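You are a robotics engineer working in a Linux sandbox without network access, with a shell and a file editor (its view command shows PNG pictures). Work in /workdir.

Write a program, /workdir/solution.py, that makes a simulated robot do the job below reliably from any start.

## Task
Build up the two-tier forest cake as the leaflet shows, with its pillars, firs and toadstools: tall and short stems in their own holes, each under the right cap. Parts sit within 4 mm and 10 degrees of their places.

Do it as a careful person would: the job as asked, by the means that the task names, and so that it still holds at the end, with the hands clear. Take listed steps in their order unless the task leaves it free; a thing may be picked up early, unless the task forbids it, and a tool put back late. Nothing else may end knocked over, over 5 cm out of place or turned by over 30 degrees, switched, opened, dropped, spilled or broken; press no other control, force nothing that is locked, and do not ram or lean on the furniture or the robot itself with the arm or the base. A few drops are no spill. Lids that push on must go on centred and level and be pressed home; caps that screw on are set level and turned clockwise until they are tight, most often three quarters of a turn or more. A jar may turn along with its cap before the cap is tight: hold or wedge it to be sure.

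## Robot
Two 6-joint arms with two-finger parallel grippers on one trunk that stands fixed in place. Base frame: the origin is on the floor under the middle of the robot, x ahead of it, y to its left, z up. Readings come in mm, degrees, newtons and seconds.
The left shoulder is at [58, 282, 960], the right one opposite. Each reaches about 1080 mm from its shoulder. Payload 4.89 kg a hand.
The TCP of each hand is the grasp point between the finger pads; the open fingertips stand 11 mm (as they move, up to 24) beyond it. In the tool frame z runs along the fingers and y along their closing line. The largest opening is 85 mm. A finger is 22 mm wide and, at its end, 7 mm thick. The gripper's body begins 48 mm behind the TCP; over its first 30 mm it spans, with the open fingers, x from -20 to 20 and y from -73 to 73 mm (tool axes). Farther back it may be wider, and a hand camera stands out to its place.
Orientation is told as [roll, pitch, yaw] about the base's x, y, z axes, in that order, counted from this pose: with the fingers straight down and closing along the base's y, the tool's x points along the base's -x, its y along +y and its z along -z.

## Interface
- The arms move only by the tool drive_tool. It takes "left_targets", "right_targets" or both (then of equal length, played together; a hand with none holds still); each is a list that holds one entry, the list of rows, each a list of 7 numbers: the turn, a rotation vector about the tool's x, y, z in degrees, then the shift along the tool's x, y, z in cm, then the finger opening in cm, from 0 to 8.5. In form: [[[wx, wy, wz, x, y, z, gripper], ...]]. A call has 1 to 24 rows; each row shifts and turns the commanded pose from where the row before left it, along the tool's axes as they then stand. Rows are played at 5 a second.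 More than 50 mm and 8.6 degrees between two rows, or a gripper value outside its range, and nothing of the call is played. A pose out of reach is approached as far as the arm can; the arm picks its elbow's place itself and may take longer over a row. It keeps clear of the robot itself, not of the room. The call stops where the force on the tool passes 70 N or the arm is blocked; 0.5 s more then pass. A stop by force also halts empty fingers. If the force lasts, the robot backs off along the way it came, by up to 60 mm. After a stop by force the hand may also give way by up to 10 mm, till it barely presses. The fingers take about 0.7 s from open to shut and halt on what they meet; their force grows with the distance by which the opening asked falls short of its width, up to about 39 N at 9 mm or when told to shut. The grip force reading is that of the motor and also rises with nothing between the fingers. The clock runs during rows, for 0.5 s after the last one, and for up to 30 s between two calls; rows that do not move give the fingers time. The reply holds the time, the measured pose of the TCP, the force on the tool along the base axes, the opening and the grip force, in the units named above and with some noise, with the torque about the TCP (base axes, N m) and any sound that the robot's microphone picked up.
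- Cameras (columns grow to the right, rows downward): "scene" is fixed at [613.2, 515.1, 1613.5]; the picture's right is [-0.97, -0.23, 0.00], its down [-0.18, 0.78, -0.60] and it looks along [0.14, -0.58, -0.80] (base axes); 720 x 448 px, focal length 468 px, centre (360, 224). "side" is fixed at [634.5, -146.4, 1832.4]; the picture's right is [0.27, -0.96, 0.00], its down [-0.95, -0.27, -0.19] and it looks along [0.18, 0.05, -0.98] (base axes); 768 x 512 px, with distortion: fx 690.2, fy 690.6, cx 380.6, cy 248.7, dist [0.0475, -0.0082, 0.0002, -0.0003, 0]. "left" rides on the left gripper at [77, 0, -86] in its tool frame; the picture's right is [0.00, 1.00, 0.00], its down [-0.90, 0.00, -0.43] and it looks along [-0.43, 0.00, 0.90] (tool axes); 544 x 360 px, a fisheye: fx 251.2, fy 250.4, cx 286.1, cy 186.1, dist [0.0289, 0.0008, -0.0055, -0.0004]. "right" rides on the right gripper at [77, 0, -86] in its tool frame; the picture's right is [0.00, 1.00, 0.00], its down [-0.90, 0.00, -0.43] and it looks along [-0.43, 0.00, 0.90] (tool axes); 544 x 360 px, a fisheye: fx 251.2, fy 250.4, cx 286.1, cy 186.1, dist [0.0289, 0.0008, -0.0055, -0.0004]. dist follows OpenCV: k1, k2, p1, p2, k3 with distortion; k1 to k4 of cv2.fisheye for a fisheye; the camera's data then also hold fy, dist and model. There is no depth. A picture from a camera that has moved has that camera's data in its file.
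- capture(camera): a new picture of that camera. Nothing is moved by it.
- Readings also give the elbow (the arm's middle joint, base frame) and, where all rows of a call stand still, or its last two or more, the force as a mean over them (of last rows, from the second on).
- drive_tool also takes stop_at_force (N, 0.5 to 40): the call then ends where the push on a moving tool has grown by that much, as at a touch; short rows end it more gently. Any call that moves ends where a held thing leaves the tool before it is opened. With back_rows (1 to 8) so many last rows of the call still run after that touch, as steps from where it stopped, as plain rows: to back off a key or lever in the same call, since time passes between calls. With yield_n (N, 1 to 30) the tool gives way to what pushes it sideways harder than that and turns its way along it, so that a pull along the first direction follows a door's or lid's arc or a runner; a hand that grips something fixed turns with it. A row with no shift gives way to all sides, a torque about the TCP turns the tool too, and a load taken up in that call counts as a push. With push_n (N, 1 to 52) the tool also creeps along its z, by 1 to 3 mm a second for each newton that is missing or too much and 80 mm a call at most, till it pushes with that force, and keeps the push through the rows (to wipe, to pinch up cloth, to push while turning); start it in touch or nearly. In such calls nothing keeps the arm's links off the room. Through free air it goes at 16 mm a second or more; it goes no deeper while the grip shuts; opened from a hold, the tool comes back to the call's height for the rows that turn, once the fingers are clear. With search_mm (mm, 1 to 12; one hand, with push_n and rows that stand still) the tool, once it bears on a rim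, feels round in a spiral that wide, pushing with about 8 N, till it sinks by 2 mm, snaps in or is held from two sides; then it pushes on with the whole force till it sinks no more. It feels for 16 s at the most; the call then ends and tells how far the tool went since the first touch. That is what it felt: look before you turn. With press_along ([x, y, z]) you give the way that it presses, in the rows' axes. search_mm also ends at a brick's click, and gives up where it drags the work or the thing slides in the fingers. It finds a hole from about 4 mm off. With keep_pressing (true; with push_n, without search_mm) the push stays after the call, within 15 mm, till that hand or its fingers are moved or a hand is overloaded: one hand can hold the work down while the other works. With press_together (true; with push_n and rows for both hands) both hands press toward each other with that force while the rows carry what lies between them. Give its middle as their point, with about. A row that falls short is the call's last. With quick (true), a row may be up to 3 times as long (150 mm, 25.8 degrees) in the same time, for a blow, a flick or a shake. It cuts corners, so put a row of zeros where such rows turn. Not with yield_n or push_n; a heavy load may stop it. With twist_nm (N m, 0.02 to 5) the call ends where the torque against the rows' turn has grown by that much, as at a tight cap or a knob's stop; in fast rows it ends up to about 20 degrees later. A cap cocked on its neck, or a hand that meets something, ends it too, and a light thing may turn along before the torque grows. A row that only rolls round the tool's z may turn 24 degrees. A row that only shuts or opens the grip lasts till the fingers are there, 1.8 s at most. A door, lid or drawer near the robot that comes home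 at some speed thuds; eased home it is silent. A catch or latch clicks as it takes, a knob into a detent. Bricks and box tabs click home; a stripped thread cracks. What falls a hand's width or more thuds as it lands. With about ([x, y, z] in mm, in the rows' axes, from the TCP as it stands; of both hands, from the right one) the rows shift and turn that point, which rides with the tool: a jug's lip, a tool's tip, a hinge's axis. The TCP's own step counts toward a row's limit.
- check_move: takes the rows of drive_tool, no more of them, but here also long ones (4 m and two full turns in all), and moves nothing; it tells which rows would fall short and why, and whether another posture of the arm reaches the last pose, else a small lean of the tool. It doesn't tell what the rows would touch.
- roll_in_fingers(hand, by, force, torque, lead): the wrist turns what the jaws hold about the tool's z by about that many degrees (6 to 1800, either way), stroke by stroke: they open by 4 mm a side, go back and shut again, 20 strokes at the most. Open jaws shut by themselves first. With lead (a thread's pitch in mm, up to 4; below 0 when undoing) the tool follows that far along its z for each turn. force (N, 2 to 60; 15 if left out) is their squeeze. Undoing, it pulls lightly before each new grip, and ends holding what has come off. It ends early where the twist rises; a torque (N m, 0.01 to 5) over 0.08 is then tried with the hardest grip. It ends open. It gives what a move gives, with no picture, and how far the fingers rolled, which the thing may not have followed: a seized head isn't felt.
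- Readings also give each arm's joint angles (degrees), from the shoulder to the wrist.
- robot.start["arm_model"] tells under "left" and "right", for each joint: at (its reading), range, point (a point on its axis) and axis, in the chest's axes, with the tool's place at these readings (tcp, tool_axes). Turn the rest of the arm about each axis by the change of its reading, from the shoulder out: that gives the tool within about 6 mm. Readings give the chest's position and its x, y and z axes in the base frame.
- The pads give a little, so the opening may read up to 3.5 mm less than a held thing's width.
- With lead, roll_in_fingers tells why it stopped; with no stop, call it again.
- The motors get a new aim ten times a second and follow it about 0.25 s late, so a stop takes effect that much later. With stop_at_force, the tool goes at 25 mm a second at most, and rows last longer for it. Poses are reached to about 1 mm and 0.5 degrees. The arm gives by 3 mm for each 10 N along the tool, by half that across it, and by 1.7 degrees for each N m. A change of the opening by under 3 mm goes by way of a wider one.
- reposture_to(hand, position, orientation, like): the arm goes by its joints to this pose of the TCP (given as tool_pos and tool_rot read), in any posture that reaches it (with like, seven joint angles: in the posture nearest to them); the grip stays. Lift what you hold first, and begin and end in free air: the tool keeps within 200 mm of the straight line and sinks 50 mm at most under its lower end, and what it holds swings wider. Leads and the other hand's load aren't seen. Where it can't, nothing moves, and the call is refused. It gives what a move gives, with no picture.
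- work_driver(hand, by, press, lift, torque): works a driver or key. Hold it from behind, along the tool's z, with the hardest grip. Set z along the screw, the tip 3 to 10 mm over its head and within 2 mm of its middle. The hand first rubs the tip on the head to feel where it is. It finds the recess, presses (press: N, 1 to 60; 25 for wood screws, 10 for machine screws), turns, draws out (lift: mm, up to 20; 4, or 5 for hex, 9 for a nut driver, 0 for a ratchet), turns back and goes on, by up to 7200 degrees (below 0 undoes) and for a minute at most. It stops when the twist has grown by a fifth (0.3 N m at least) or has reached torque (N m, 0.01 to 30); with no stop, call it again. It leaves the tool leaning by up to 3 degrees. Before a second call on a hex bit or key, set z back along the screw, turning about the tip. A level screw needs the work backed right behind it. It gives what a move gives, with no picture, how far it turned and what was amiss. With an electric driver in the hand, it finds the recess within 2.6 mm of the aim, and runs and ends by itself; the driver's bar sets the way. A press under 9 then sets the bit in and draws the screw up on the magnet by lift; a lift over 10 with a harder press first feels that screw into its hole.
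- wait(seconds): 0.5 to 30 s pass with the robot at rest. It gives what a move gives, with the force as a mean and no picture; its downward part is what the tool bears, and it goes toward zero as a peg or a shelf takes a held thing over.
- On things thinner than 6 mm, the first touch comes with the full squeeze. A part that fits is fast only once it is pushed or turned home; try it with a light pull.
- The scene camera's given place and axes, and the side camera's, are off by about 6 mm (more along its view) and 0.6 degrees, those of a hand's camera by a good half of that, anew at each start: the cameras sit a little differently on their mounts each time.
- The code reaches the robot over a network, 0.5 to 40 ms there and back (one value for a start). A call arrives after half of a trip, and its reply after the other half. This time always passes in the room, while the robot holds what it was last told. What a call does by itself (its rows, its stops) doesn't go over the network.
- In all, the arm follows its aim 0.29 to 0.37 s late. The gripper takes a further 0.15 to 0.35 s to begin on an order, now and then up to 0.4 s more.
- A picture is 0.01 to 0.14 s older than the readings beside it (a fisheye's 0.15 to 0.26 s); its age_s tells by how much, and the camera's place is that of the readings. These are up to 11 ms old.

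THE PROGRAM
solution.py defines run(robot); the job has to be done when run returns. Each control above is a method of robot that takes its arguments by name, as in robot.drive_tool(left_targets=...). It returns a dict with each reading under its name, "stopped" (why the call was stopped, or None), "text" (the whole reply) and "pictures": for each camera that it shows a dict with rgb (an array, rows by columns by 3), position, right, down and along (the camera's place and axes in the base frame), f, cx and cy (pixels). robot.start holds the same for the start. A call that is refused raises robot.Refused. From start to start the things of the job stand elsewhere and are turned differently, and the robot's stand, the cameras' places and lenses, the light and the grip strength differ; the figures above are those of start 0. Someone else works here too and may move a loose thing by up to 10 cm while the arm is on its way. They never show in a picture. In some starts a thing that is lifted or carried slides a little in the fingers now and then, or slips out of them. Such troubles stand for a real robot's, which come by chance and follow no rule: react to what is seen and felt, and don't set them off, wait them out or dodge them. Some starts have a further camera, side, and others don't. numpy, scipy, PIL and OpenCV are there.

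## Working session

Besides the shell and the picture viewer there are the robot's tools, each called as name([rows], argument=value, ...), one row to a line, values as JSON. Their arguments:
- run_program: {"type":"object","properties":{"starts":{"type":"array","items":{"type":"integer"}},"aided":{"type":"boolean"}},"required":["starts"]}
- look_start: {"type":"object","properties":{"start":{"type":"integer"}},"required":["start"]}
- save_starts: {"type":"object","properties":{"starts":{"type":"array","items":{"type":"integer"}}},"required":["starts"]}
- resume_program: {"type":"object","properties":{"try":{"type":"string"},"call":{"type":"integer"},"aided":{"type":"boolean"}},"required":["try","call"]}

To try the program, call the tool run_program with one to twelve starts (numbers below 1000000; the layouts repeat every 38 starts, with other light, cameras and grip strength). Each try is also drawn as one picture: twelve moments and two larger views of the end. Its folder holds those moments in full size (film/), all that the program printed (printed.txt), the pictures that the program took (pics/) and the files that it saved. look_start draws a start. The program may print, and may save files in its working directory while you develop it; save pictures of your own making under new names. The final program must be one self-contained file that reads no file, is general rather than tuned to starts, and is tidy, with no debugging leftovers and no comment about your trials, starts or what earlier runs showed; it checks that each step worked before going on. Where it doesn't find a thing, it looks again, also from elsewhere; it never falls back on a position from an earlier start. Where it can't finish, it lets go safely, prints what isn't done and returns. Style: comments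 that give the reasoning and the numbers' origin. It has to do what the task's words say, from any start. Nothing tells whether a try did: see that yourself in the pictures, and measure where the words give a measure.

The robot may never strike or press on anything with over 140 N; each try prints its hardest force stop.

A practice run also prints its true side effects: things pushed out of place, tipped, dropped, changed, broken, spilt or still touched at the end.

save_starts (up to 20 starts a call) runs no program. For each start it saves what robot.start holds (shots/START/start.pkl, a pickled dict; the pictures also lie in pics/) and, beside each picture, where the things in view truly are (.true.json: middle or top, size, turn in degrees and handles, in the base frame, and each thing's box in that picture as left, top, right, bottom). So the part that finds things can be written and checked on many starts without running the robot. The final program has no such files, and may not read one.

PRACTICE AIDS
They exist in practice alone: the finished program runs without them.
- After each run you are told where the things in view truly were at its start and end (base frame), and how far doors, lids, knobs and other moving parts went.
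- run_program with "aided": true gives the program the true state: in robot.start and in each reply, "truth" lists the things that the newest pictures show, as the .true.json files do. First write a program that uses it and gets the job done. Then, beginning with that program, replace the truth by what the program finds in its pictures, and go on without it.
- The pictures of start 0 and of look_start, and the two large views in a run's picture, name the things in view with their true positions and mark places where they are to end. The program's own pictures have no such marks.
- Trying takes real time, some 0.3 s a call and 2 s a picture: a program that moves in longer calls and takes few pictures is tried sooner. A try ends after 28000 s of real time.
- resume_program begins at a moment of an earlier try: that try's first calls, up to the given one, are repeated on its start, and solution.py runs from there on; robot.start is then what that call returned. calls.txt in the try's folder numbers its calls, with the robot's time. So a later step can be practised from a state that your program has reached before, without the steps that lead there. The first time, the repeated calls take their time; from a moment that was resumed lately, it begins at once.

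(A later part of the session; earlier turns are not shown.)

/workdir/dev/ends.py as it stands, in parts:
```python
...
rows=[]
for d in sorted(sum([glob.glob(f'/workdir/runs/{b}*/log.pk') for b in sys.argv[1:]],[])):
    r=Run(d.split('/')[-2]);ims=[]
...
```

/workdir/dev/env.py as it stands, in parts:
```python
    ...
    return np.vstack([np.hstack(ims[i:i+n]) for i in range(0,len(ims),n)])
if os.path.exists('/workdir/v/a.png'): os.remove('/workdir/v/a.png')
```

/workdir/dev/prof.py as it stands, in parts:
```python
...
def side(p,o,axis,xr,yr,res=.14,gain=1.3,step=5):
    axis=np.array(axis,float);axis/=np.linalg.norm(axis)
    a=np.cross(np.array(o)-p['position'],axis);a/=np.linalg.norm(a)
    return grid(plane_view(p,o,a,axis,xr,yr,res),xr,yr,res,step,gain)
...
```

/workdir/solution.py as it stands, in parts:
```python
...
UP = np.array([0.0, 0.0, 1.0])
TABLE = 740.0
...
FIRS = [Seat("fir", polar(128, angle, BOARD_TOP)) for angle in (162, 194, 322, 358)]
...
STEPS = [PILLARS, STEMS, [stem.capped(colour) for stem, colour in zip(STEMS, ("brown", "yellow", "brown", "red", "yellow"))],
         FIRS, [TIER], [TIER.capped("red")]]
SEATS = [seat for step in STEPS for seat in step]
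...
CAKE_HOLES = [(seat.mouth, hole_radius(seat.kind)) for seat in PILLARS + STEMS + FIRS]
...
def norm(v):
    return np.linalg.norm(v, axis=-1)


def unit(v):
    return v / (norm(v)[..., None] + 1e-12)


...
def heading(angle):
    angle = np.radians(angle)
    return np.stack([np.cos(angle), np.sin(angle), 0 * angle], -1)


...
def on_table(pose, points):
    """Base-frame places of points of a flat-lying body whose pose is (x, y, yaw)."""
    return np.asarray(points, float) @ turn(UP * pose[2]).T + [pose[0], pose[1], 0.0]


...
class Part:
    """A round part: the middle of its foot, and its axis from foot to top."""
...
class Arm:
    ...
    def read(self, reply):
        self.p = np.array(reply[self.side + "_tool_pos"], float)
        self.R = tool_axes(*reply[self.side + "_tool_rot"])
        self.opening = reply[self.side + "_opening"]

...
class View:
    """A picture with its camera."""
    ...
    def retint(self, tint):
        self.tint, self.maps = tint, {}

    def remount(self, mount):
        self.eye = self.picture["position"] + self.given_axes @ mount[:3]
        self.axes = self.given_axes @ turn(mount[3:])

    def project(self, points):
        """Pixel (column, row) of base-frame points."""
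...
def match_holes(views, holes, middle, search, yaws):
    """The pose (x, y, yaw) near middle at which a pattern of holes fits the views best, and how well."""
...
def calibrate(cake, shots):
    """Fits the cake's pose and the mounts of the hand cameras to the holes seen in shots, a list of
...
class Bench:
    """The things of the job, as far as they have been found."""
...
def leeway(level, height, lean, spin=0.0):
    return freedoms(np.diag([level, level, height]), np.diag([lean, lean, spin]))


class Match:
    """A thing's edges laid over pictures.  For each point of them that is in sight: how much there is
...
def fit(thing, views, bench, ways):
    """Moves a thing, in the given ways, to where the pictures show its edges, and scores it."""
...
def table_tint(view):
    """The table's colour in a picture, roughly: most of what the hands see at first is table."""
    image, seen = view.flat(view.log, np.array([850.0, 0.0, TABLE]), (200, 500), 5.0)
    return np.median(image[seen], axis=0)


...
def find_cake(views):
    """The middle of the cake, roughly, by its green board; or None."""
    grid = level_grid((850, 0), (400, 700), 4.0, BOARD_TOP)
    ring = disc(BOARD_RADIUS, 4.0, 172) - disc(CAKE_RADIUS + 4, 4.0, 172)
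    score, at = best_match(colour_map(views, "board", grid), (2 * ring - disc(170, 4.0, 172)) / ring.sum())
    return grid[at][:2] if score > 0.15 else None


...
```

View /workdir/runs/027_start272/film.png

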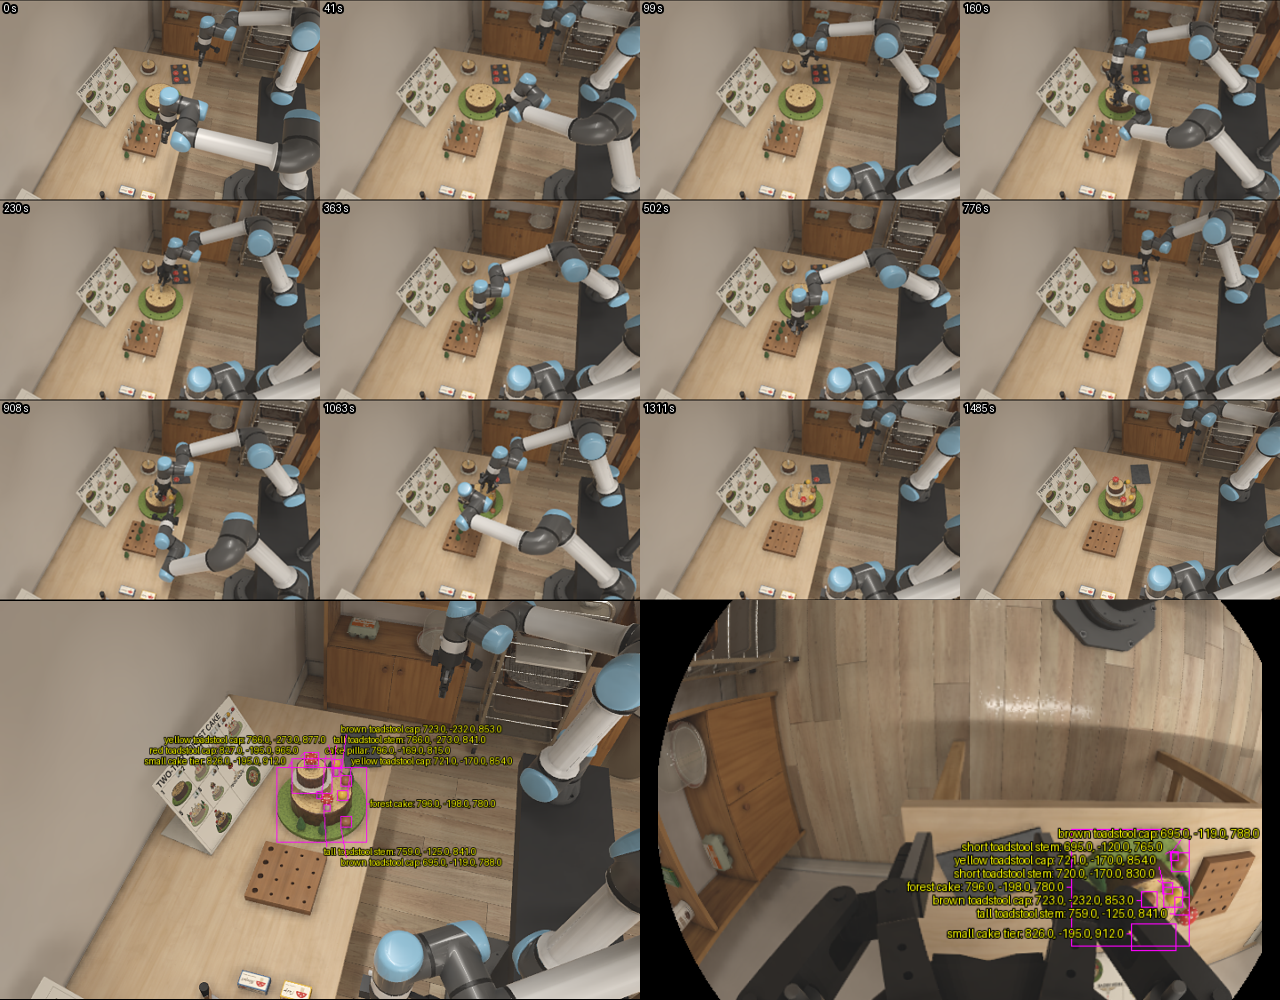

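```bash
cd /workdir && cat runs/027_start266/pics/964_right.json | head -40; ls runs/027_start266/pics | head -30 | tr '\n' ' '; head -5 runs/027_start266/calls.txt | cut -c1-200; tail -5 runs/027_start266/calls.txt | cut -c1-200; sed -n 1,40p dev/look.py
```

```text
{"position": [874.9, -269.0, 1018.1], "right": [0.9664, 0.2571, -0.0006], "down": [0.2378, -0.8948, -0.3779], "along": [-0.0978, 0.3651, -0.9259], "f": 251.2, "cx": 286.1, "cy": 186.1, "fy": 250.4, "dist": [0.0289, 0.0008, -0.0055, -0.0004], "model": "fisheye", "age_s": 0.165}000_left.json 000_left.png 000_right.json 000_right.png 000_scene.json 000_scene.png 000_side.json 000_side.png 005_left.json 005_left.png 010_right.json 010_right.png 016_left.json 016_left.png 020_left.json 020_left.png 023_left.json 023_left.png 027_left.json 027_left.png 031_left.json 031_left.png 034_left.json 034_left.png 038_left.json 038_left.png 041_left.json 041_left.png 045_left.json 045_left.png 1 2.5 s drive_tool
2 4.5 s drive_tool
3 5.3 s drive_tool
4 5.3 s capture
5 8.9 s drive_tool
901 1358.1 s capture
902 1361.3 s drive_tool
903 1362.1 s drive_tool
904 1362.1 s capture
905 1367.1 s drive_tool
exec(open('/workdir/dev/data.py').read())
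def mk(t):
    if t is None: return None
    p=Part(*t[:3]) if t[3] is None else Tier(*t[1:4]);p.score=t[4];return p
class Run:
    def __init__(s,d):
        s.d='/workdir/runs/'+d;s.start=pickle.load(open(s.d+'/start.pk','rb'));s.log=pickle.load(open(s.d+'/log.pk','rb'));s.Refused=Exception
        s.caps=[k for k,(n,_,_) in enumerate(s.log,1) if n=='capture']
        fs=sorted((f for f in glob.glob(s.d+'/pics/*.png') if '/000_' not in f),key=lambda f:int(os.path.basename(f).split('_')[0]));s.files=dict(zip(s.caps,fs))
    def before(s,k,n=2): return [c for c in s.caps if c<=k][-n:]
    def rig(s,k):
        k=s.before(k,1)[0];b=Builder(s);st=s.log[k-1][2]['state'];B=b.bench
        B.cake=st['cake'];B.trays={n:Tray(n,p) for n,p in st['trays'].items()};B.loose=[mk(t) for t in st['loose']];B.built={SEATS[i]:mk(t) for i,t in st['built'].items()};B.tried=collections.Counter(SEATS[i] for i in st['tried']);B.surveyed=True;B.table=st.get('table',B.table)
        for a,(m,t,h,g) in zip(b.arms,st['arms']): a.mount,a.tint,a.held,a.grip=m,t,mk(h),g
        q=[q for _,_,q in s.log[:k] if 'left_tool_pos' in q][-1];[a.read(q) for a in b.arms];return b
    def view(s,k,like=None):
        b=s.rig(k);n,kw,q=s.log[k-1];i=int(kw['camera']=='right');a=b.arms[i];c=(like or b).arms[i]
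        v=View(dict(q['pictures'][a.side],rgb=cv2.imread(s.files[k])[...,::-1].copy()),c.mount,c.tint);v.hide_hand(a);v.side=a.side;v.k=k
        v.hands=[(hand_boxes(x.opening)[:9 if x is a else None],x.p,x.R) for x in b.arms];return v
    def views(s,k,n=2): return [s.view(c) for c in s.before(k,n)]
    def truth(s,k): return s.log[s.before(k,1)[0]-1][2].get('truth',[])
    def text(s,k): return [l for l in s.log[k-1][2]['text'].split('\n') if not l.startswith(('chest','truth'))]
def bright(im): return np.clip(im*(190/max(np.percentile(im,95),60)),0,255).astype(np.uint8)
def calls(r,a,b):
    for k in range(a,b+1):
        n,kw,q=r.log[k-1]
        if n=='capture': print(k,'capture',kw['camera']);continue
        s='left' if 'left_targets' in kw else 'right';rows=np.array(kw[s+'_targets'][0])
        print(k,s[0],len(rows),f'g{rows[-1,6]*10:.0f}',*[f'{x}={y}' for x,y in kw.items() if 'targ' not in x],q['clock'],q[s+'_tool_pos'],q[s+'_tool_rot'],q[s+'_force'],q[s+'_opening'],*[l[:130] for l in r.text(k) if not l.startswith(('left_','right_','left joints','right joints','clock'))])
```

```bash
cd /workdir && cat > dev/audit.py <<'P'
# audit.py BATCH : for runs of the final file; fits every part in the last inspection's pictures, and draws them
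import sys,glob,json,os
exec(open('/workdir/solution.py').read())
np.set_printoptions(precision=1,suppress=True,linewidth=200)
def bright(im): return np.clip(im*(190/max(np.percentile(im,95),60)),0,255).astype(np.uint8)
class A:
    def __init__(s): s.mount=np.zeros(6)
def load(f):
    p=json.load(open(f[:-3]+'json'));p={k:np.array(v) if isinstance(v,list) else v for k,v in p.items()};p['rgb']=cv2.imread(f)[...,::-1].copy();return View(p)
rows=[]
for d in sorted(sum([glob.glob(f'/workdir/runs/{b}*') for b in sys.argv[1:]],[])):
    fs=sorted((f for f in glob.glob(d+'/pics/*.png') if '/000_' not in f),key=lambda f:int(os.path.basename(f).split('_')[0]))
    arms={'left':A(),'right':A()};side=lambda f:f.rsplit('_',1)[1][:-4]
    over=[load(f) for f in fs[:2]];[v.retint(table_tint(v)) for v in over]
    close=[(arms[side(f)],load(f)) for f in fs[2:6]+fs[11:15]]
    pose,_=match_holes([v for _,v in close[:2]+close[4:6]],CAKE_HOLES,np.append(find_cake(over),0),16,np.arange(0.,360,2))
    cake,_=calibrate(pose,close)
    views=[load(f) for f in fs[-4:]];[v.remount(arms[side(f)].mount) for v,f in zip(views,fs[-4:])]
    B=Bench();B.cake=cake
    def place(c): B.cake=c;B.built={s:Part(s.kind,on_table(c,s.foot)) for s in SEATS}
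    def total(c):
        place(c);return np.mean([Match(B.built[s],views,B,[B.built[s]]).score for s in STEPS[2]+STEPS[5]])
    if total(cake)<.2:   # it has been drawn nearer
        c=max((fit(Part('cake',[*(cake[:2]+35*heading(a)[:2]),TABLE]),views,Bench.__new__(type('N',(Bench,),{'hidden':lambda s,e,p,w=():np.zeros(len(p),bool)})),leeway(5,.3,.1)) for a in (140,160,180,200,220)),key=lambda p:p.score)
        cake=max((np.array([*c.foot[:2],cake[2]+y]) for y in np.arange(-25,25,.7)),key=total);print('  (drawn)')
    place(cake);out=[]
    for s in STEPS[2]+FIRS+STEPS[4]+STEPS[5]:
        g=B.built[s];p=fit(g,views,B,leeway(2.5,2.5,4));out.append((s.kind,norm(p.middle-g.middle),p.lean,p.score))
    print(d[-3:],cake,' '.join(f'{k[:3]} {e:.1f}mm/{l:.0f}°/{s:.2f}' for k,e,l,s in out))
    ims=[]
    for v in views:
        m=np.array([cake[0],cake[1],850.]);aim=unit(m-v.eye);right=unit(np.cross(aim,UP));down=np.cross(aim,right)
        u,w=np.meshgrid(np.linspace(-1,1,230),np.linspace(-1,1,230));s=190/norm(m-v.eye)
        ims.append(bright(cv2.remap(v.picture['rgb'],v.project(v.eye+100*(aim+s*(u[...,None]*right+w[...,None]*down))).astype(np.float32),None,cv2.INTER_CUBIC)))
    im=np.hstack(ims);cv2.putText(im,d[-3:],(4,18),0,.6,(255,0,255),2);rows.append(im)
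while len(rows)%2: rows.append(0*rows[0])
cv2.imwrite('/workdir/v/a.png',np.vstack([np.hstack(rows[k:k+2]) for k in range(0,len(rows),2)])[...,::-1])
P
timeout 560 python3 dev/audit.py 027
```

```text
266 [ 828.  -118.     1.6] bro 1.3mm/1°/0.70 yel 0.7mm/1°/0.67 bro 1.1mm/1°/0.63 red 1.3mm/2°/0.56 yel 1.4mm/1°/0.70 fir 0.7mm/0°/0.50 fir 0.9mm/1°/0.42 fir 1.1mm/2°/0.34 fir 0.6mm/0°/0.56 tie 1.6mm/0°/0.57 red 1.9mm/1°/0.65
268 [805.9 -75.3 265.7] bro 1.5mm/0°/0.72 yel 1.2mm/1°/0.68 bro 1.0mm/1°/0.61 red 1.1mm/1°/0.61 yel 1.1mm/2°/0.58 fir 1.3mm/1°/0.45 fir 0.8mm/1°/0.48 fir 2.1mm/2°/0.25 fir 2.1mm/1°/0.48 tie 0.7mm/0°/0.53 red 1.6mm/0°/0.41
269 [ 865.7 -148.9  267.3] bro 0.8mm/0°/0.73 yel 1.3mm/0°/0.57 bro 1.5mm/2°/0.68 red 1.0mm/2°/0.43 yel 1.4mm/1°/0.58 fir 1.5mm/1°/0.51 fir 1.2mm/1°/0.54 fir 0.9mm/1°/0.41 fir 0.7mm/1°/0.48 tie 1.6mm/1°/0.59 red 1.8mm/0°/0.47
270 [832.1 -65.7 268.3] bro 0.5mm/0°/0.73 yel 1.4mm/1°/0.68 bro 1.0mm/1°/0.63 red 1.0mm/0°/0.52 yel 1.0mm/1°/0.72 fir 1.2mm/0°/0.53 fir 0.3mm/1°/0.57 fir 1.1mm/1°/0.48 fir 1.0mm/0°/0.52 tie 1.3mm/1°/0.56 red 1.3mm/1°/0.46
271 [812.4 -85.1 270. ] bro 0.9mm/0°/0.73 yel 1.2mm/2°/0.73 bro 1.0mm/1°/0.58 red 0.7mm/0°/0.54 yel 0.7mm/1°/0.75 fir 1.3mm/1°/0.48 fir 1.1mm/0°/0.49 fir 0.6mm/1°/0.44 fir 1.2mm/0°/0.44 tie 1.0mm/0°/0.54 red 1.2mm/1°/0.38
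272 [ 796.6 -197.1  272.5] bro 0.8mm/1°/0.74 yel 1.4mm/0°/0.68 bro 1.0mm/1°/0.63 red 0.8mm/1°/0.43 yel 0.9mm/1°/0.66 fir 1.5mm/1°/0.46 fir 0.7mm/1°/0.55 fir 1.7mm/2°/0.37 fir 0.3mm/0°/0.45 tie 1.5mm/1°/0.53 red 1.3mm/1°/0.33
273 [831.7 -44.9 265.8] bro 0.9mm/0°/0.71 yel 1.7mm/1°/0.71 bro 1.1mm/1°/0.59 red 1.2mm/1°/0.59 yel 1.0mm/1°/0.64 fir 0.8mm/0°/0.45 fir 0.8mm/0°/0.49 fir 0.9mm/2°/0.31 fir 2.2mm/1°/0.49 tie 1.4mm/1°/0.47 red 1.5mm/0°/0.48
274 [ 835.9 -136.3  277.6] bro 1.5mm/0°/0.74 yel 1.5mm/1°/0.60 bro 1.0mm/1°/0.68 red 1.1mm/1°/0.46 yel 1.2mm/1°/0.70 fir 0.7mm/1°/0.49 fir 1.2mm/0°/0.46 fir 1.3mm/1°/0.51 fir 1.4mm/1°/0.44 tie 1.3mm/0°/0.53 red 2.1mm/1°/0.33
275 [ 779.4 -175.5  271.6] bro 0.9mm/1°/0.73 yel 1.2mm/1°/0.71 bro 1.1mm/1°/0.52 red 0.6mm/1°/0.49 yel 1.0mm/0°/0.70 fir 1.2mm/1°/0.49 fir 1.1mm/0°/0.50 fir 0.4mm/2°/0.24 fir 1.5mm/1°/0.40 tie 1.4mm/0°/0.52 red 1.6mm/1°/0.26
276 [812.3  14.6 269.9] bro 1.4mm/1°/0.72 yel 1.0mm/2°/0.70 bro 0.8mm/1°/0.54 red 1.2mm/2°/0.57 yel 0.9mm/1°/0.76 fir 0.9mm/1°/0.49 fir 0.6mm/1°/0.48 fir 0.7mm/1°/0.47 fir 2.4mm/2°/0.39 tie 1.4mm/0°/0.55 red 1.8mm/0°/0.36
```

View /workdir/v/a.png

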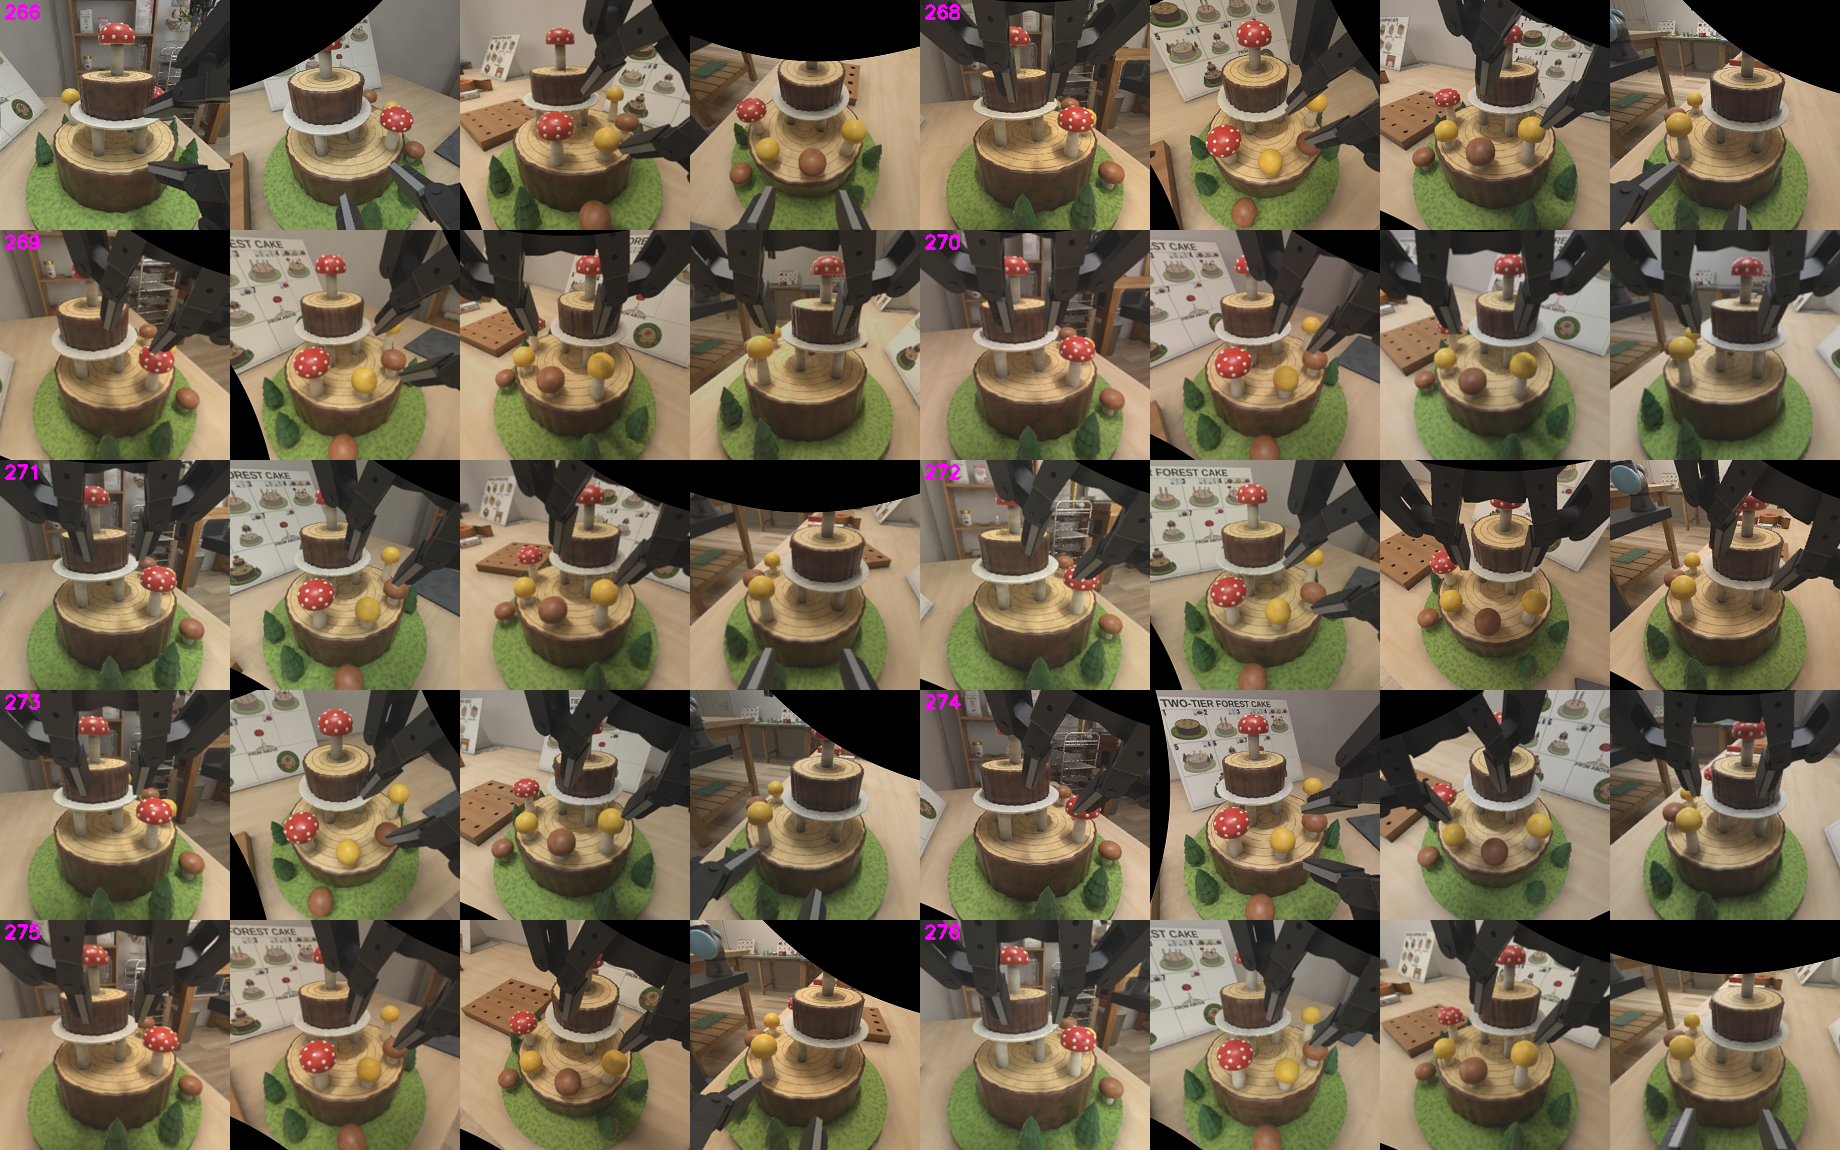

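run_program(starts=[277,278,279,280,282,283,284,286,287], aided=false)

```text
start 277: the program ran to its end; ended at 1296 s after 883 calls; force stops 0; side effects: none; picture: runs/028_start277/film.png
truly, at the start (base frame, mm): forest cake middle [867.0, 16.0, 780.0], turned -87.0 degrees; cake pillar middle [960.0, 368.0, 801.0], turned -93.0 degrees; cake pillar middle [957.0, 318.0, 801.0], turned -93.0 degrees; cake pillar middle [955.0, 269.0, 801.0], turned -93.0 degrees; cake pillar middle [953.0, 219.0, 801.0], turned -93.0 degrees; small cake tier middle [995.0, -250.0, 791.0], turned 71.0 degrees; tall toadstool stem middle [858.0, 323.0, 788.0], turned -93.0 degrees; red toadstool cap middle [819.0, -246.0, 758.0], turned -79.0 degrees; short toadstool stem middle [798.0, 429.0, 761.0], turned 128.0 degrees; yellow toadstool cap middle [764.0, -322.0, 759.0], turned -79.0 degrees; short toadstool stem middle [803.0, 226.0, 777.0], turned -93.0 degrees; brown toadstool cap middle [843.0, -372.0, 758.0], turned -79.0 degrees; tall toadstool stem middle [853.0, 223.0, 788.0], turned -93.0 degrees; yellow toadstool cap middle [781.0, -405.0, 759.0], turned 101.0 degrees; short toadstool stem middle [756.0, 314.0, 761.0], turned 32.0 degrees; brown toadstool cap middle [752.0, -259.0, 758.0], turned -79.0 degrees
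truly, at the end (base frame, mm): forest cake middle [867.0, 16.0, 780.0], turned -87.0 degrees; cake pillar middle [870.0, -13.0, 815.0], turned -92.0 degrees; cake pillar middle [924.0, 47.0, 815.0], turned -84.0 degrees; cake pillar middle [868.0, 44.0, 815.0], turned -105.0 degrees; cake pillar middle [926.0, -9.0, 815.0], turned -132.0 degrees; small cake tier middle [897.0, 17.0, 912.0], turned 92.0 degrees; tall toadstool stem middle [830.0, 89.0, 841.0], turned -135.0 degrees; red toadstool cap middle [830.0, 89.0, 876.0], turned -88.0 degrees; short toadstool stem middle [765.0, 93.0, 765.0], turned 27.0 degrees; yellow toadstool cap middle [790.0, 43.0, 854.0], turned 40.0 degrees; short toadstool stem middle [794.0, -18.0, 830.0], turned -109.0 degrees; brown toadstool cap middle [795.0, -18.0, 853.0], turned -19.0 degrees; tall toadstool stem middle [838.0, -59.0, 841.0], turned -76.0 degrees; yellow toadstool cap middle [838.0, -59.0, 877.0], turned 138.0 degrees; short toadstool stem middle [790.0, 43.0, 830.0], turned 35.0 degrees; brown toadstool cap middle [766.0, 93.0, 788.0], turned -138.0 degrees
The cake is built.

start 278: the program ran to its end; ended at 643 s after 410 calls; force stops 0; side effects: none; picture: runs/028_start278/film.png
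truly, at the start (base frame, mm): forest cake middle [816.0, -200.0, 780.0], turned -89.0 degrees; cake pillar middle [898.0, 180.0, 801.0], turned -90.0 degrees; cake pillar middle [898.0, 130.0, 801.0], turned -90.0 degrees; cake pillar middle [898.0, 80.0, 801.0], turned -90.0 degrees; cake pillar middle [898.0, 30.0, 801.0], turned -90.0 degrees; small cake tier middle [919.0, -480.0, 791.0], turned -98.0 degrees; tall toadstool stem middle [798.0, 130.0, 788.0], turned -90.0 degrees; red toadstool cap middle [775.0, -438.0, 758.0], turned -82.0 degrees; short toadstool stem middle [766.0, 235.0, 761.0], turned -63.0 degrees; yellow toadstool cap middle [717.0, -511.0, 759.0], turned -82.0 degrees; short toadstool stem middle [705.0, 5.0, 761.0], turned 4.0 degrees; brown toadstool cap middle [794.0, -564.0, 758.0], turned -82.0 degrees; tall toadstool stem middle [788.0, -4.0, 772.0], turned 10.0 degrees; yellow toadstool cap middle [726.0, -574.0, 759.0], turned -82.0 degrees; short toadstool stem middle [707.0, 68.0, 761.0], turned -77.0 degrees; brown toadstool cap middle [691.0, -441.0, 758.0], turned 62.0 degrees
truly, at the end (base frame, mm): forest cake middle [816.0, -200.0, 780.0], turned -89.0 degrees; cake pillar middle [818.0, -171.0, 815.0], turned -135.0 degrees; cake pillar middle [874.0, -170.0, 815.0], turned -165.0 degrees; cake pillar middle [818.0, -228.0, 815.0], turned -90.0 degrees; cake pillar middle [876.0, -227.0, 815.0], turned -135.0 degrees; small cake tier middle [919.0, -480.0, 791.0], turned -98.0 degrees; tall toadstool stem middle [798.0, 130.0, 788.0], turned -90.0 degrees; red toadstool cap middle [775.0, -438.0, 758.0], turned -82.0 degrees; short toadstool stem middle [780.0, 222.0, 747.0], turned 52.0 degrees; yellow toadstool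 cap middle [717.0, -511.0, 759.0], turned -82.0 degrees; short toadstool stem middle [741.0, -171.0, 830.0], turned -12.0 degrees; brown toadstool cap middle [794.0, -564.0, 758.0], turned -82.0 degrees; tall toadstool stem middle [788.0, -4.0, 772.0], turned 10.0 degrees; yellow toadstool cap middle [726.0, -574.0, 759.0], turned -82.0 degrees; short toadstool stem middle [716.0, -120.0, 765.0], turned 60.0 degrees; brown toadstool cap middle [691.0, -441.0, 758.0], turned 62.0 degrees
Trouble: there is no room for the hand at the short's place
Trouble: the short is not seen where it was put
Trouble: no grip has room for a short
Trouble: no grip has room for a short
Stopped: no grip has room for a short
Not built in: short, tall, tall, brown, yellow, brown, red, yellow, fir, fir, fir, fir, tier, red

start 279: the program ran to its end; ended at 1310 s after 910 calls; force stops 0; side effects: none; picture: runs/028_start279/film.png
truly, at the start (base frame, mm): forest cake middle [811.0, -106.0, 780.0], turned -89.0 degrees; cake pillar middle [916.0, 270.0, 801.0], turned -78.0 degrees; cake pillar middle [926.0, 221.0, 801.0], turned -78.0 degrees; cake pillar middle [936.0, 172.0, 801.0], turned -78.0 degrees; cake pillar middle [946.0, 123.0, 801.0], turned -78.0 degrees; small cake tier middle [912.0, -349.0, 791.0], turned -90.0 degrees; tall toadstool stem middle [828.0, 201.0, 788.0], turned -78.0 degrees; red toadstool cap middle [795.0, -357.0, 758.0], turned -108.0 degrees; short toadstool stem middle [756.0, 349.0, 761.0], turned 164.0 degrees; yellow toadstool cap middle [710.0, -397.0, 759.0], turned -108.0 degrees; short toadstool stem middle [716.0, 90.0, 761.0], turned 167.0 degrees; brown toadstool cap middle [742.0, -487.0, 758.0], turned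 -156.0 degrees; tall toadstool stem middle [848.0, 103.0, 788.0], turned -78.0 degrees; yellow toadstool cap middle [685.0, -471.0, 759.0], turned -77.0 degrees; short toadstool stem middle [789.0, 142.0, 777.0], turned -78.0 degrees; brown toadstool cap middle [730.0, -336.0, 758.0], turned -108.0 degrees
truly, at the end (base frame, mm): forest cake middle [811.0, -106.0, 780.0], turned -89.0 degrees; cake pillar middle [814.0, -134.0, 815.0], turned -116.0 degrees; cake pillar middle [814.0, -78.0, 815.0], turned -124.0 degrees; cake pillar middle [869.0, -76.0, 815.0], turned -168.0 degrees; cake pillar middle [870.0, -133.0, 815.0], turned -176.0 degrees; small cake tier middle [842.0, -105.0, 912.0], turned -89.0 degrees; tall toadstool stem middle [777.0, -32.0, 841.0], turned -117.0 degrees; red toadstool cap middle [841.0, -105.0, 965.0], turned -124.0 degrees; short toadstool stem middle [713.0, -24.0, 765.0], turned 75.0 degrees; yellow toadstool cap middle [779.0, -180.0, 877.0], turned -71.0 degrees; short toadstool stem middle [737.0, -138.0, 830.0], turned 152.0 degrees; brown toadstool cap middle [737.0, -138.0, 853.0], turned -133.0 degrees; tall toadstool stem middle [780.0, -180.0, 841.0], turned -64.0 degrees; yellow toadstool cap middle [736.0, -77.0, 854.0], turned -47.0 degrees; short toadstool stem middle [736.0, -76.0, 830.0], turned -137.0 degrees; brown toadstool cap middle [714.0, -25.0, 788.0], turned 132.0 degrees
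The cake is built.

start 280: the program ran to its end; ended at 1315 s after 900 calls; force stops 0; side effects: none; picture: runs/028_start280/film.png
truly, at the start (base frame, mm): forest cake middle [813.0, -85.0, 780.0], turned -90.0 degrees; cake pillar middle [956.0, 265.0, 801.0], turned -94.0 degrees; cake pillar middle [953.0, 215.0, 801.0], turned -94.0 degrees; cake pillar middle [949.0, 166.0, 801.0], turned -94.0 degrees; cake pillar middle [946.0, 116.0, 801.0], turned -94.0 degrees; small cake tier middle [896.0, -353.0, 791.0], turned -5.0 degrees; tall toadstool stem middle [853.0, 223.0, 788.0], turned -94.0 degrees; red toadstool cap middle [768.0, -300.0, 758.0], turned -92.0 degrees; short toadstool stem middle [781.0, 345.0, 761.0], turned -84.0 degrees; yellow toadstool cap middle [698.0, -362.0, 759.0], turned -92.0 degrees; short toadstool stem middle [785.0, 92.0, 761.0], turned -164.0 degrees; brown toadstool cap middle [764.0, -428.0, 758.0], turned -92.0 degrees; tall toadstool stem middle [846.0, 123.0, 788.0], turned -94.0 degrees; yellow toadstool cap middle [712.0, -495.0, 751.0], turned 174.0 degrees; short toadstool stem middle [709.0, 198.0, 761.0], turned 2.0 degrees; brown toadstool cap middle [700.0, -298.0, 758.0], turned -92.0 degrees
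truly, at the end (base frame, mm): forest cake middle [813.0, -85.0, 780.0], turned -90.0 degrees; cake pillar middle [871.0, -113.0, 815.0], turned -116.0 degrees; cake pillar middle [814.0, -57.0, 815.0], turned -132.0 degrees; cake pillar middle [871.0, -57.0, 815.0], turned -161.0 degrees; cake pillar middle [815.0, -113.0, 815.0], turned 168.0 degrees; small cake tier middle [843.0, -86.0, 912.0], turned 0.0 degrees; tall toadstool stem middle [780.0, -11.0, 841.0], turned -131.0 degrees; red toadstool cap middle [843.0, -86.0, 965.0], turned -115.0 degrees; short toadstool stem middle [739.0, -55.0, 830.0], turned -69.0 degrees; yellow toadstool cap middle [779.0, -160.0, 877.0], turned -47.0 degrees; short toadstool stem middle [738.0, -116.0, 830.0], turned -170.0 degrees; brown toadstool cap middle [715.0, -3.0, 788.0], turned -31.0 degrees; tall toadstool stem middle [779.0, -160.0, 841.0], turned -72.0 degrees; yellow toadstool cap middle [739.0, -54.0, 854.0], turned -178.0 degrees; short toadstool stem middle [714.0, -3.0, 765.0], turned 54.0 degrees; brown toadstool cap middle [739.0, -116.0, 853.0], turned -92.0 degrees
The cake is built.

start 282: the program ran to its end; ended at 1292 s after 874 calls; force stops 0; side effects: none; picture: runs/028_start282/film.png
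truly, at the start (base frame, mm): forest cake middle [807.0, -87.0, 780.0], turned -85.0 degrees; cake pillar middle [898.0, 272.0, 801.0], turned -93.0 degrees; cake pillar middle [895.0, 222.0, 801.0], turned -93.0 degrees; cake pillar middle [892.0, 172.0, 801.0], turned -93.0 degrees; cake pillar middle [890.0, 122.0, 801.0], turned -93.0 degrees; small cake tier middle [853.0, -366.0, 791.0], turned -79.0 degrees; tall toadstool stem middle [795.0, 227.0, 788.0], turned -93.0 degrees; red toadstool cap middle [719.0, -309.0, 758.0], turned -87.0 degrees; short toadstool stem middle [718.0, 357.0, 761.0], turned -137.0 degrees; yellow toadstool cap middle [655.0, -377.0, 759.0], turned -87.0 degrees; short toadstool stem middle [740.0, 130.0, 777.0], turned -93.0 degrees; brown toadstool cap middle [727.0, -437.0, 758.0], turned -87.0 degrees; tall toadstool stem middle [790.0, 127.0, 788.0], turned -93.0 degrees; yellow toadstool cap middle [659.0, -441.0, 759.0], turned -87.0 degrees; short toadstool stem middle [743.0, 180.0, 777.0], turned -93.0 degrees; brown toadstool cap middle [651.0, -313.0, 758.0], turned -87.0 degrees
truly, at the end (base frame, mm): forest cake middle [807.0, -87.0, 780.0], turned -85.0 degrees; cake pillar middle [863.0, -53.0, 815.0], turned -100.0 degrees; cake pillar middle [807.0, -58.0, 815.0], turned -130.0 degrees; cake pillar middle [811.0, -114.0, 815.0], turned 177.0 degrees; cake pillar middle [868.0, -110.0, 815.0], turned 177.0 degrees; small cake tier middle [837.0, -84.0, 912.0], turned -85.0 degrees; tall toadstool stem middle [768.0, -16.0, 841.0], turned -122.0 degrees; red toadstool cap middle [767.0, -15.0, 876.0], turned -28.0 degrees; short toadstool stem middle [703.0, -13.0, 765.0], turned 96.0 degrees; yellow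 toadstool cap middle [780.0, -163.0, 877.0], turned -34.0 degrees; short toadstool stem middle [734.0, -123.0, 830.0], turned -100.0 degrees; brown toadstool cap middle [734.0, -123.0, 853.0], turned -35.0 degrees; tall toadstool stem middle [780.0, -164.0, 841.0], turned -77.0 degrees; yellow toadstool cap middle [731.0, -62.0, 854.0], turned -87.0 degrees; short toadstool stem middle [730.0, -63.0, 830.0], turned -131.0 degrees; brown toadstool cap middle [704.0, -13.0, 788.0], turned 18.0 degrees
The cake is built.

start 283: the program ran to its end; ended at 1409 s after 957 calls; force stops 0; side effects: none; picture: runs/028_start283/film.png
truly, at the start (base frame, mm): forest cake middle [837.0, 2.0, 780.0], turned -87.0 degrees; cake pillar middle [924.0, 413.0, 801.0], turned -86.0 degrees; cake pillar middle [928.0, 364.0, 801.0], turned -86.0 degrees; cake pillar middle [931.0, 314.0, 801.0], turned -86.0 degrees; cake pillar middle [934.0, 264.0, 801.0], turned -86.0 degrees; small cake tier middle [941.0, -283.0, 791.0], turned -96.0 degrees; tall toadstool stem middle [828.0, 357.0, 788.0], turned -86.0 degrees; red toadstool cap middle [800.0, -242.0, 758.0], turned -98.0 degrees; short toadstool stem middle [742.0, 367.0, 761.0], turned -148.0 degrees; yellow toadstool cap middle [724.0, -296.0, 759.0], turned -98.0 degrees; short toadstool stem middle [777.0, 199.0, 747.0], turned -166.0 degrees; brown toadstool cap middle [783.0, -369.0, 758.0], turned -98.0 degrees; tall toadstool stem middle [834.0, 257.0, 788.0], turned -86.0 degrees; yellow toadstool cap middle [715.0, -360.0, 759.0], turned -98.0 degrees; short toadstool stem middle [781.0, 304.0, 777.0], turned -86.0 degrees; brown toadstool cap middle [706.0, -228.0, 758.0],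 turned 168.0 degrees
truly, at the end (base frame, mm): forest cake middle [837.0, 2.0, 780.0], turned -87.0 degrees; cake pillar middle [897.0, -22.0, 815.0], turned -86.0 degrees; cake pillar middle [841.0, -25.0, 815.0], turned -88.0 degrees; cake pillar middle [837.0, 31.0, 815.0], turned -109.0 degrees; cake pillar middle [893.0, 33.0, 815.0], turned -163.0 degrees; small cake tier middle [867.0, 3.0, 912.0], turned -87.0 degrees; tall toadstool stem middle [799.0, 74.0, 841.0], turned -114.0 degrees; red toadstool cap middle [867.0, 3.0, 965.0], turned -135.0 degrees; short toadstool stem middle [734.0, 78.0, 765.0], turned 167.0 degrees; yellow toadstool cap middle [808.0, -74.0, 877.0], turned -45.0 degrees; short toadstool stem middle [764.0, -32.0, 830.0], turned -179.0 degrees; brown toadstool cap middle [764.0, -32.0, 853.0], turned -44.0 degrees; tall toadstool stem middle [808.0, -74.0, 841.0], turned -78.0 degrees; yellow toadstool cap middle [761.0, 29.0, 854.0], turned -21.0 degrees; short toadstool stem middle [760.0, 29.0, 830.0], turned -123.0 degrees; brown toadstool cap middle [734.0, 77.0, 788.0], turned 123.0 degrees
The cake is built.

start 284: the program ran to its end; ended at 1307 s after 886 calls; force stops 0; side effects: none; picture: runs/028_start284/film.png
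truly, at the start (base frame, mm): forest cake middle [785.0, -74.0, 780.0], turned -86.0 degrees; cake pillar middle [941.0, 292.0, 801.0], turned -92.0 degrees; cake pillar middle [939.0, 242.0, 801.0], turned -92.0 degrees; cake pillar middle [938.0, 192.0, 801.0], turned -92.0 degrees; cake pillar middle [936.0, 142.0, 801.0], turned -92.0 degrees; small cake tier middle [914.0, -338.0, 791.0], turned -82.0 degrees; tall toadstool stem middle [839.0, 245.0, 788.0], turned -92.0 degrees; red toadstool cap middle [741.0, -347.0, 758.0], turned -83.0 degrees; short toadstool stem middle [758.0, 376.0, 761.0], turned -18.0 degrees; yellow toadstool cap middle [681.0, -418.0, 759.0], turned -83.0 degrees; short toadstool stem middle [786.0, 147.0, 777.0], turned -92.0 degrees; brown toadstool cap middle [776.0, -467.0, 758.0], turned 162.0 degrees; tall toadstool stem middle [836.0, 145.0, 788.0], turned -92.0 degrees; yellow toadstool cap middle [688.0, -482.0, 759.0], turned -83.0 degrees; short toadstool stem middle [788.0, 197.0, 777.0], turned -92.0 degrees; brown toadstool cap middle [704.0, -268.0, 750.0], turned 5.0 degrees
truly, at the end (base frame, mm): forest cake middle [785.0, -74.0, 780.0], turned -86.0 degrees; cake pillar middle [845.0, -98.0, 815.0], turned -146.0 degrees; cake pillar middle [841.0, -42.0, 815.0], turned -91.0 degrees; cake pillar middle [785.0, -46.0, 815.0], turned -122.0 degrees; cake pillar middle [789.0, -102.0, 815.0], turned 178.0 degrees; small cake tier middle [814.0, -72.0, 912.0], turned -86.0 degrees; tall toadstool stem middle [748.0, -2.0, 841.0], turned -91.0 degrees; red toadstool cap middle [814.0, -72.0, 965.0], turned -107.0 degrees; short toadstool stem middle [712.0, -110.0, 830.0], turned -116.0 degrees; yellow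 toadstool cap middle [708.0, -48.0, 854.0], turned -83.0 degrees; short toadstool stem middle [682.0, 2.0, 765.0], turned -144.0 degrees; brown toadstool cap middle [682.0, 2.0, 788.0], turned -47.0 degrees; tall toadstool stem middle [757.0, -150.0, 841.0], turned -69.0 degrees; yellow toadstool cap middle [756.0, -150.0, 877.0], turned -84.0 degrees; short toadstool stem middle [708.0, -48.0, 830.0], turned -137.0 degrees; brown toadstool cap middle [713.0, -110.0, 853.0], turned 20.0 degrees
The cake is built.

start 286: the program ran to its end; ended at 1327 s after 905 calls; force stops 0; side effects: none; picture: runs/028_start286/film.png
truly, at the start (base frame, mm): forest cake middle [795.0, -36.0, 780.0], turned -89.0 degrees; cake pillar middle [884.0, 318.0, 801.0], turned -87.0 degrees; cake pillar middle [886.0, 269.0, 801.0], turned -87.0 degrees; cake pillar middle [889.0, 219.0, 801.0], turned -87.0 degrees; cake pillar middle [891.0, 169.0, 801.0], turned -87.0 degrees; small cake tier middle [1001.0, -313.0, 791.0], turned -14.0 degrees; tall toadstool stem middle [787.0, 264.0, 788.0], turned -87.0 degrees; red toadstool cap middle [845.0, -288.0, 758.0], turned -55.0 degrees; short toadstool stem middle [746.0, 385.0, 761.0], turned -46.0 degrees; yellow toadstool cap middle [774.0, -372.0, 759.0], turned -85.0 degrees; short toadstool stem middle [741.0, 162.0, 777.0], turned -87.0 degrees; brown toadstool cap middle [847.0, -430.0, 758.0], turned -85.0 degrees; tall toadstool stem middle [791.0, 164.0, 788.0], turned -87.0 degrees; yellow toadstool cap middle [795.0, -464.0, 759.0], turned 2.0 degrees; short toadstool stem middle [739.0, 212.0, 777.0], turned -87.0 degrees; brown toadstool cap middle [769.0, -308.0, 758.0], turned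 -85.0 degrees
truly, at the end (base frame, mm): forest cake middle [795.0, -36.0, 780.0], turned -89.0 degrees; cake pillar middle [854.0, -62.0, 815.0], turned -103.0 degrees; cake pillar middle [852.0, -6.0, 815.0], turned -87.0 degrees; cake pillar middle [797.0, -8.0, 815.0], turned -125.0 degrees; cake pillar middle [798.0, -63.0, 815.0], turned 168.0 degrees; small cake tier middle [825.0, -34.0, 912.0], turned 1.0 degrees; tall toadstool stem middle [761.0, 37.0, 841.0], turned -110.0 degrees; red toadstool cap middle [761.0, 38.0, 876.0], turned 162.0 degrees; short toadstool stem middle [696.0, 45.0, 765.0], turned -151.0 degrees; yellow toadstool cap middle [765.0, -111.0, 877.0], turned -50.0 degrees; short toadstool stem middle [721.0, -68.0, 830.0], turned -116.0 degrees; brown toadstool cap middle [696.0, 45.0, 788.0], turned 4.0 degrees; tall toadstool stem middle [764.0, -111.0, 841.0], turned 160.0 degrees; yellow toadstool cap middle [720.0, -6.0, 854.0], turned 10.0 degrees; short toadstool stem middle [720.0, -6.0, 830.0], turned -125.0 degrees; brown toadstool cap middle [721.0, -68.0, 853.0], turned -49.0 degrees
The cake is built.

start 287: the program ran to its end; ended at 1366 s after 910 calls; force stops 0; side effects: none; picture: runs/028_start287/film.png
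truly, at the start (base frame, mm): forest cake middle [810.0, -93.0, 780.0], turned -91.0 degrees; cake pillar middle [889.0, 335.0, 801.0], turned -80.0 degrees; cake pillar middle [897.0, 286.0, 801.0], turned -80.0 degrees; cake pillar middle [906.0, 237.0, 801.0], turned -80.0 degrees; cake pillar middle [915.0, 187.0, 801.0], turned -80.0 degrees; small cake tier middle [901.0, -356.0, 791.0], turned -123.0 degrees; tall toadstool stem middle [799.0, 268.0, 788.0], turned -80.0 degrees; red toadstool cap middle [732.0, -316.0, 758.0], turned -80.0 degrees; short toadstool stem middle [703.0, 310.0, 761.0], turned -44.0 degrees; yellow toadstool cap middle [677.0, -391.0, 759.0], turned -80.0 degrees; short toadstool stem middle [780.0, 92.0, 761.0], turned 0.0 degrees; brown toadstool cap middle [755.0, -442.0, 758.0], turned -80.0 degrees; tall toadstool stem middle [816.0, 170.0, 788.0], turned -80.0 degrees; yellow toadstool cap middle [689.0, -454.0, 759.0], turned -80.0 degrees; short toadstool stem middle [758.0, 210.0, 777.0], turned -80.0 degrees; brown toadstool cap middle [665.0, -328.0, 758.0], turned -80.0 degrees
truly, at the end (base frame, mm): forest cake middle [810.0, -93.0, 780.0], turned -91.0 degrees; cake pillar middle [868.0, -121.0, 815.0], turned -109.0 degrees; cake pillar middle [869.0, -65.0, 815.0], turned -102.0 degrees; cake pillar middle [813.0, -64.0, 815.0], turned -125.0 degrees; cake pillar middle [812.0, -120.0, 815.0], turned 168.0 degrees; small cake tier middle [840.0, -94.0, 912.0], turned -91.0 degrees; tall toadstool stem middle [778.0, -18.0, 841.0], turned -132.0 degrees; red toadstool cap middle [841.0, -94.0, 966.0], turned -101.0 degrees; short toadstool stem middle [735.0, -121.0, 830.0], turned 47.0 degrees; yellow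 toadstool cap middle [776.0, -166.0, 877.0], turned -32.0 degrees; short toadstool stem middle [714.0, -9.0, 765.0], turned 37.0 degrees; brown toadstool cap middle [714.0, -9.0, 788.0], turned -43.0 degrees; tall toadstool stem middle [775.0, -166.0, 841.0], turned -71.0 degrees; yellow toadstool cap middle [737.0, -61.0, 854.0], turned 12.0 degrees; short toadstool stem middle [736.0, -61.0, 830.0], turned -55.0 degrees; brown toadstool cap middle [735.0, -121.0, 853.0], turned -95.0 degrees
Trouble: a tier is no longer where it was
The cake is built.
```

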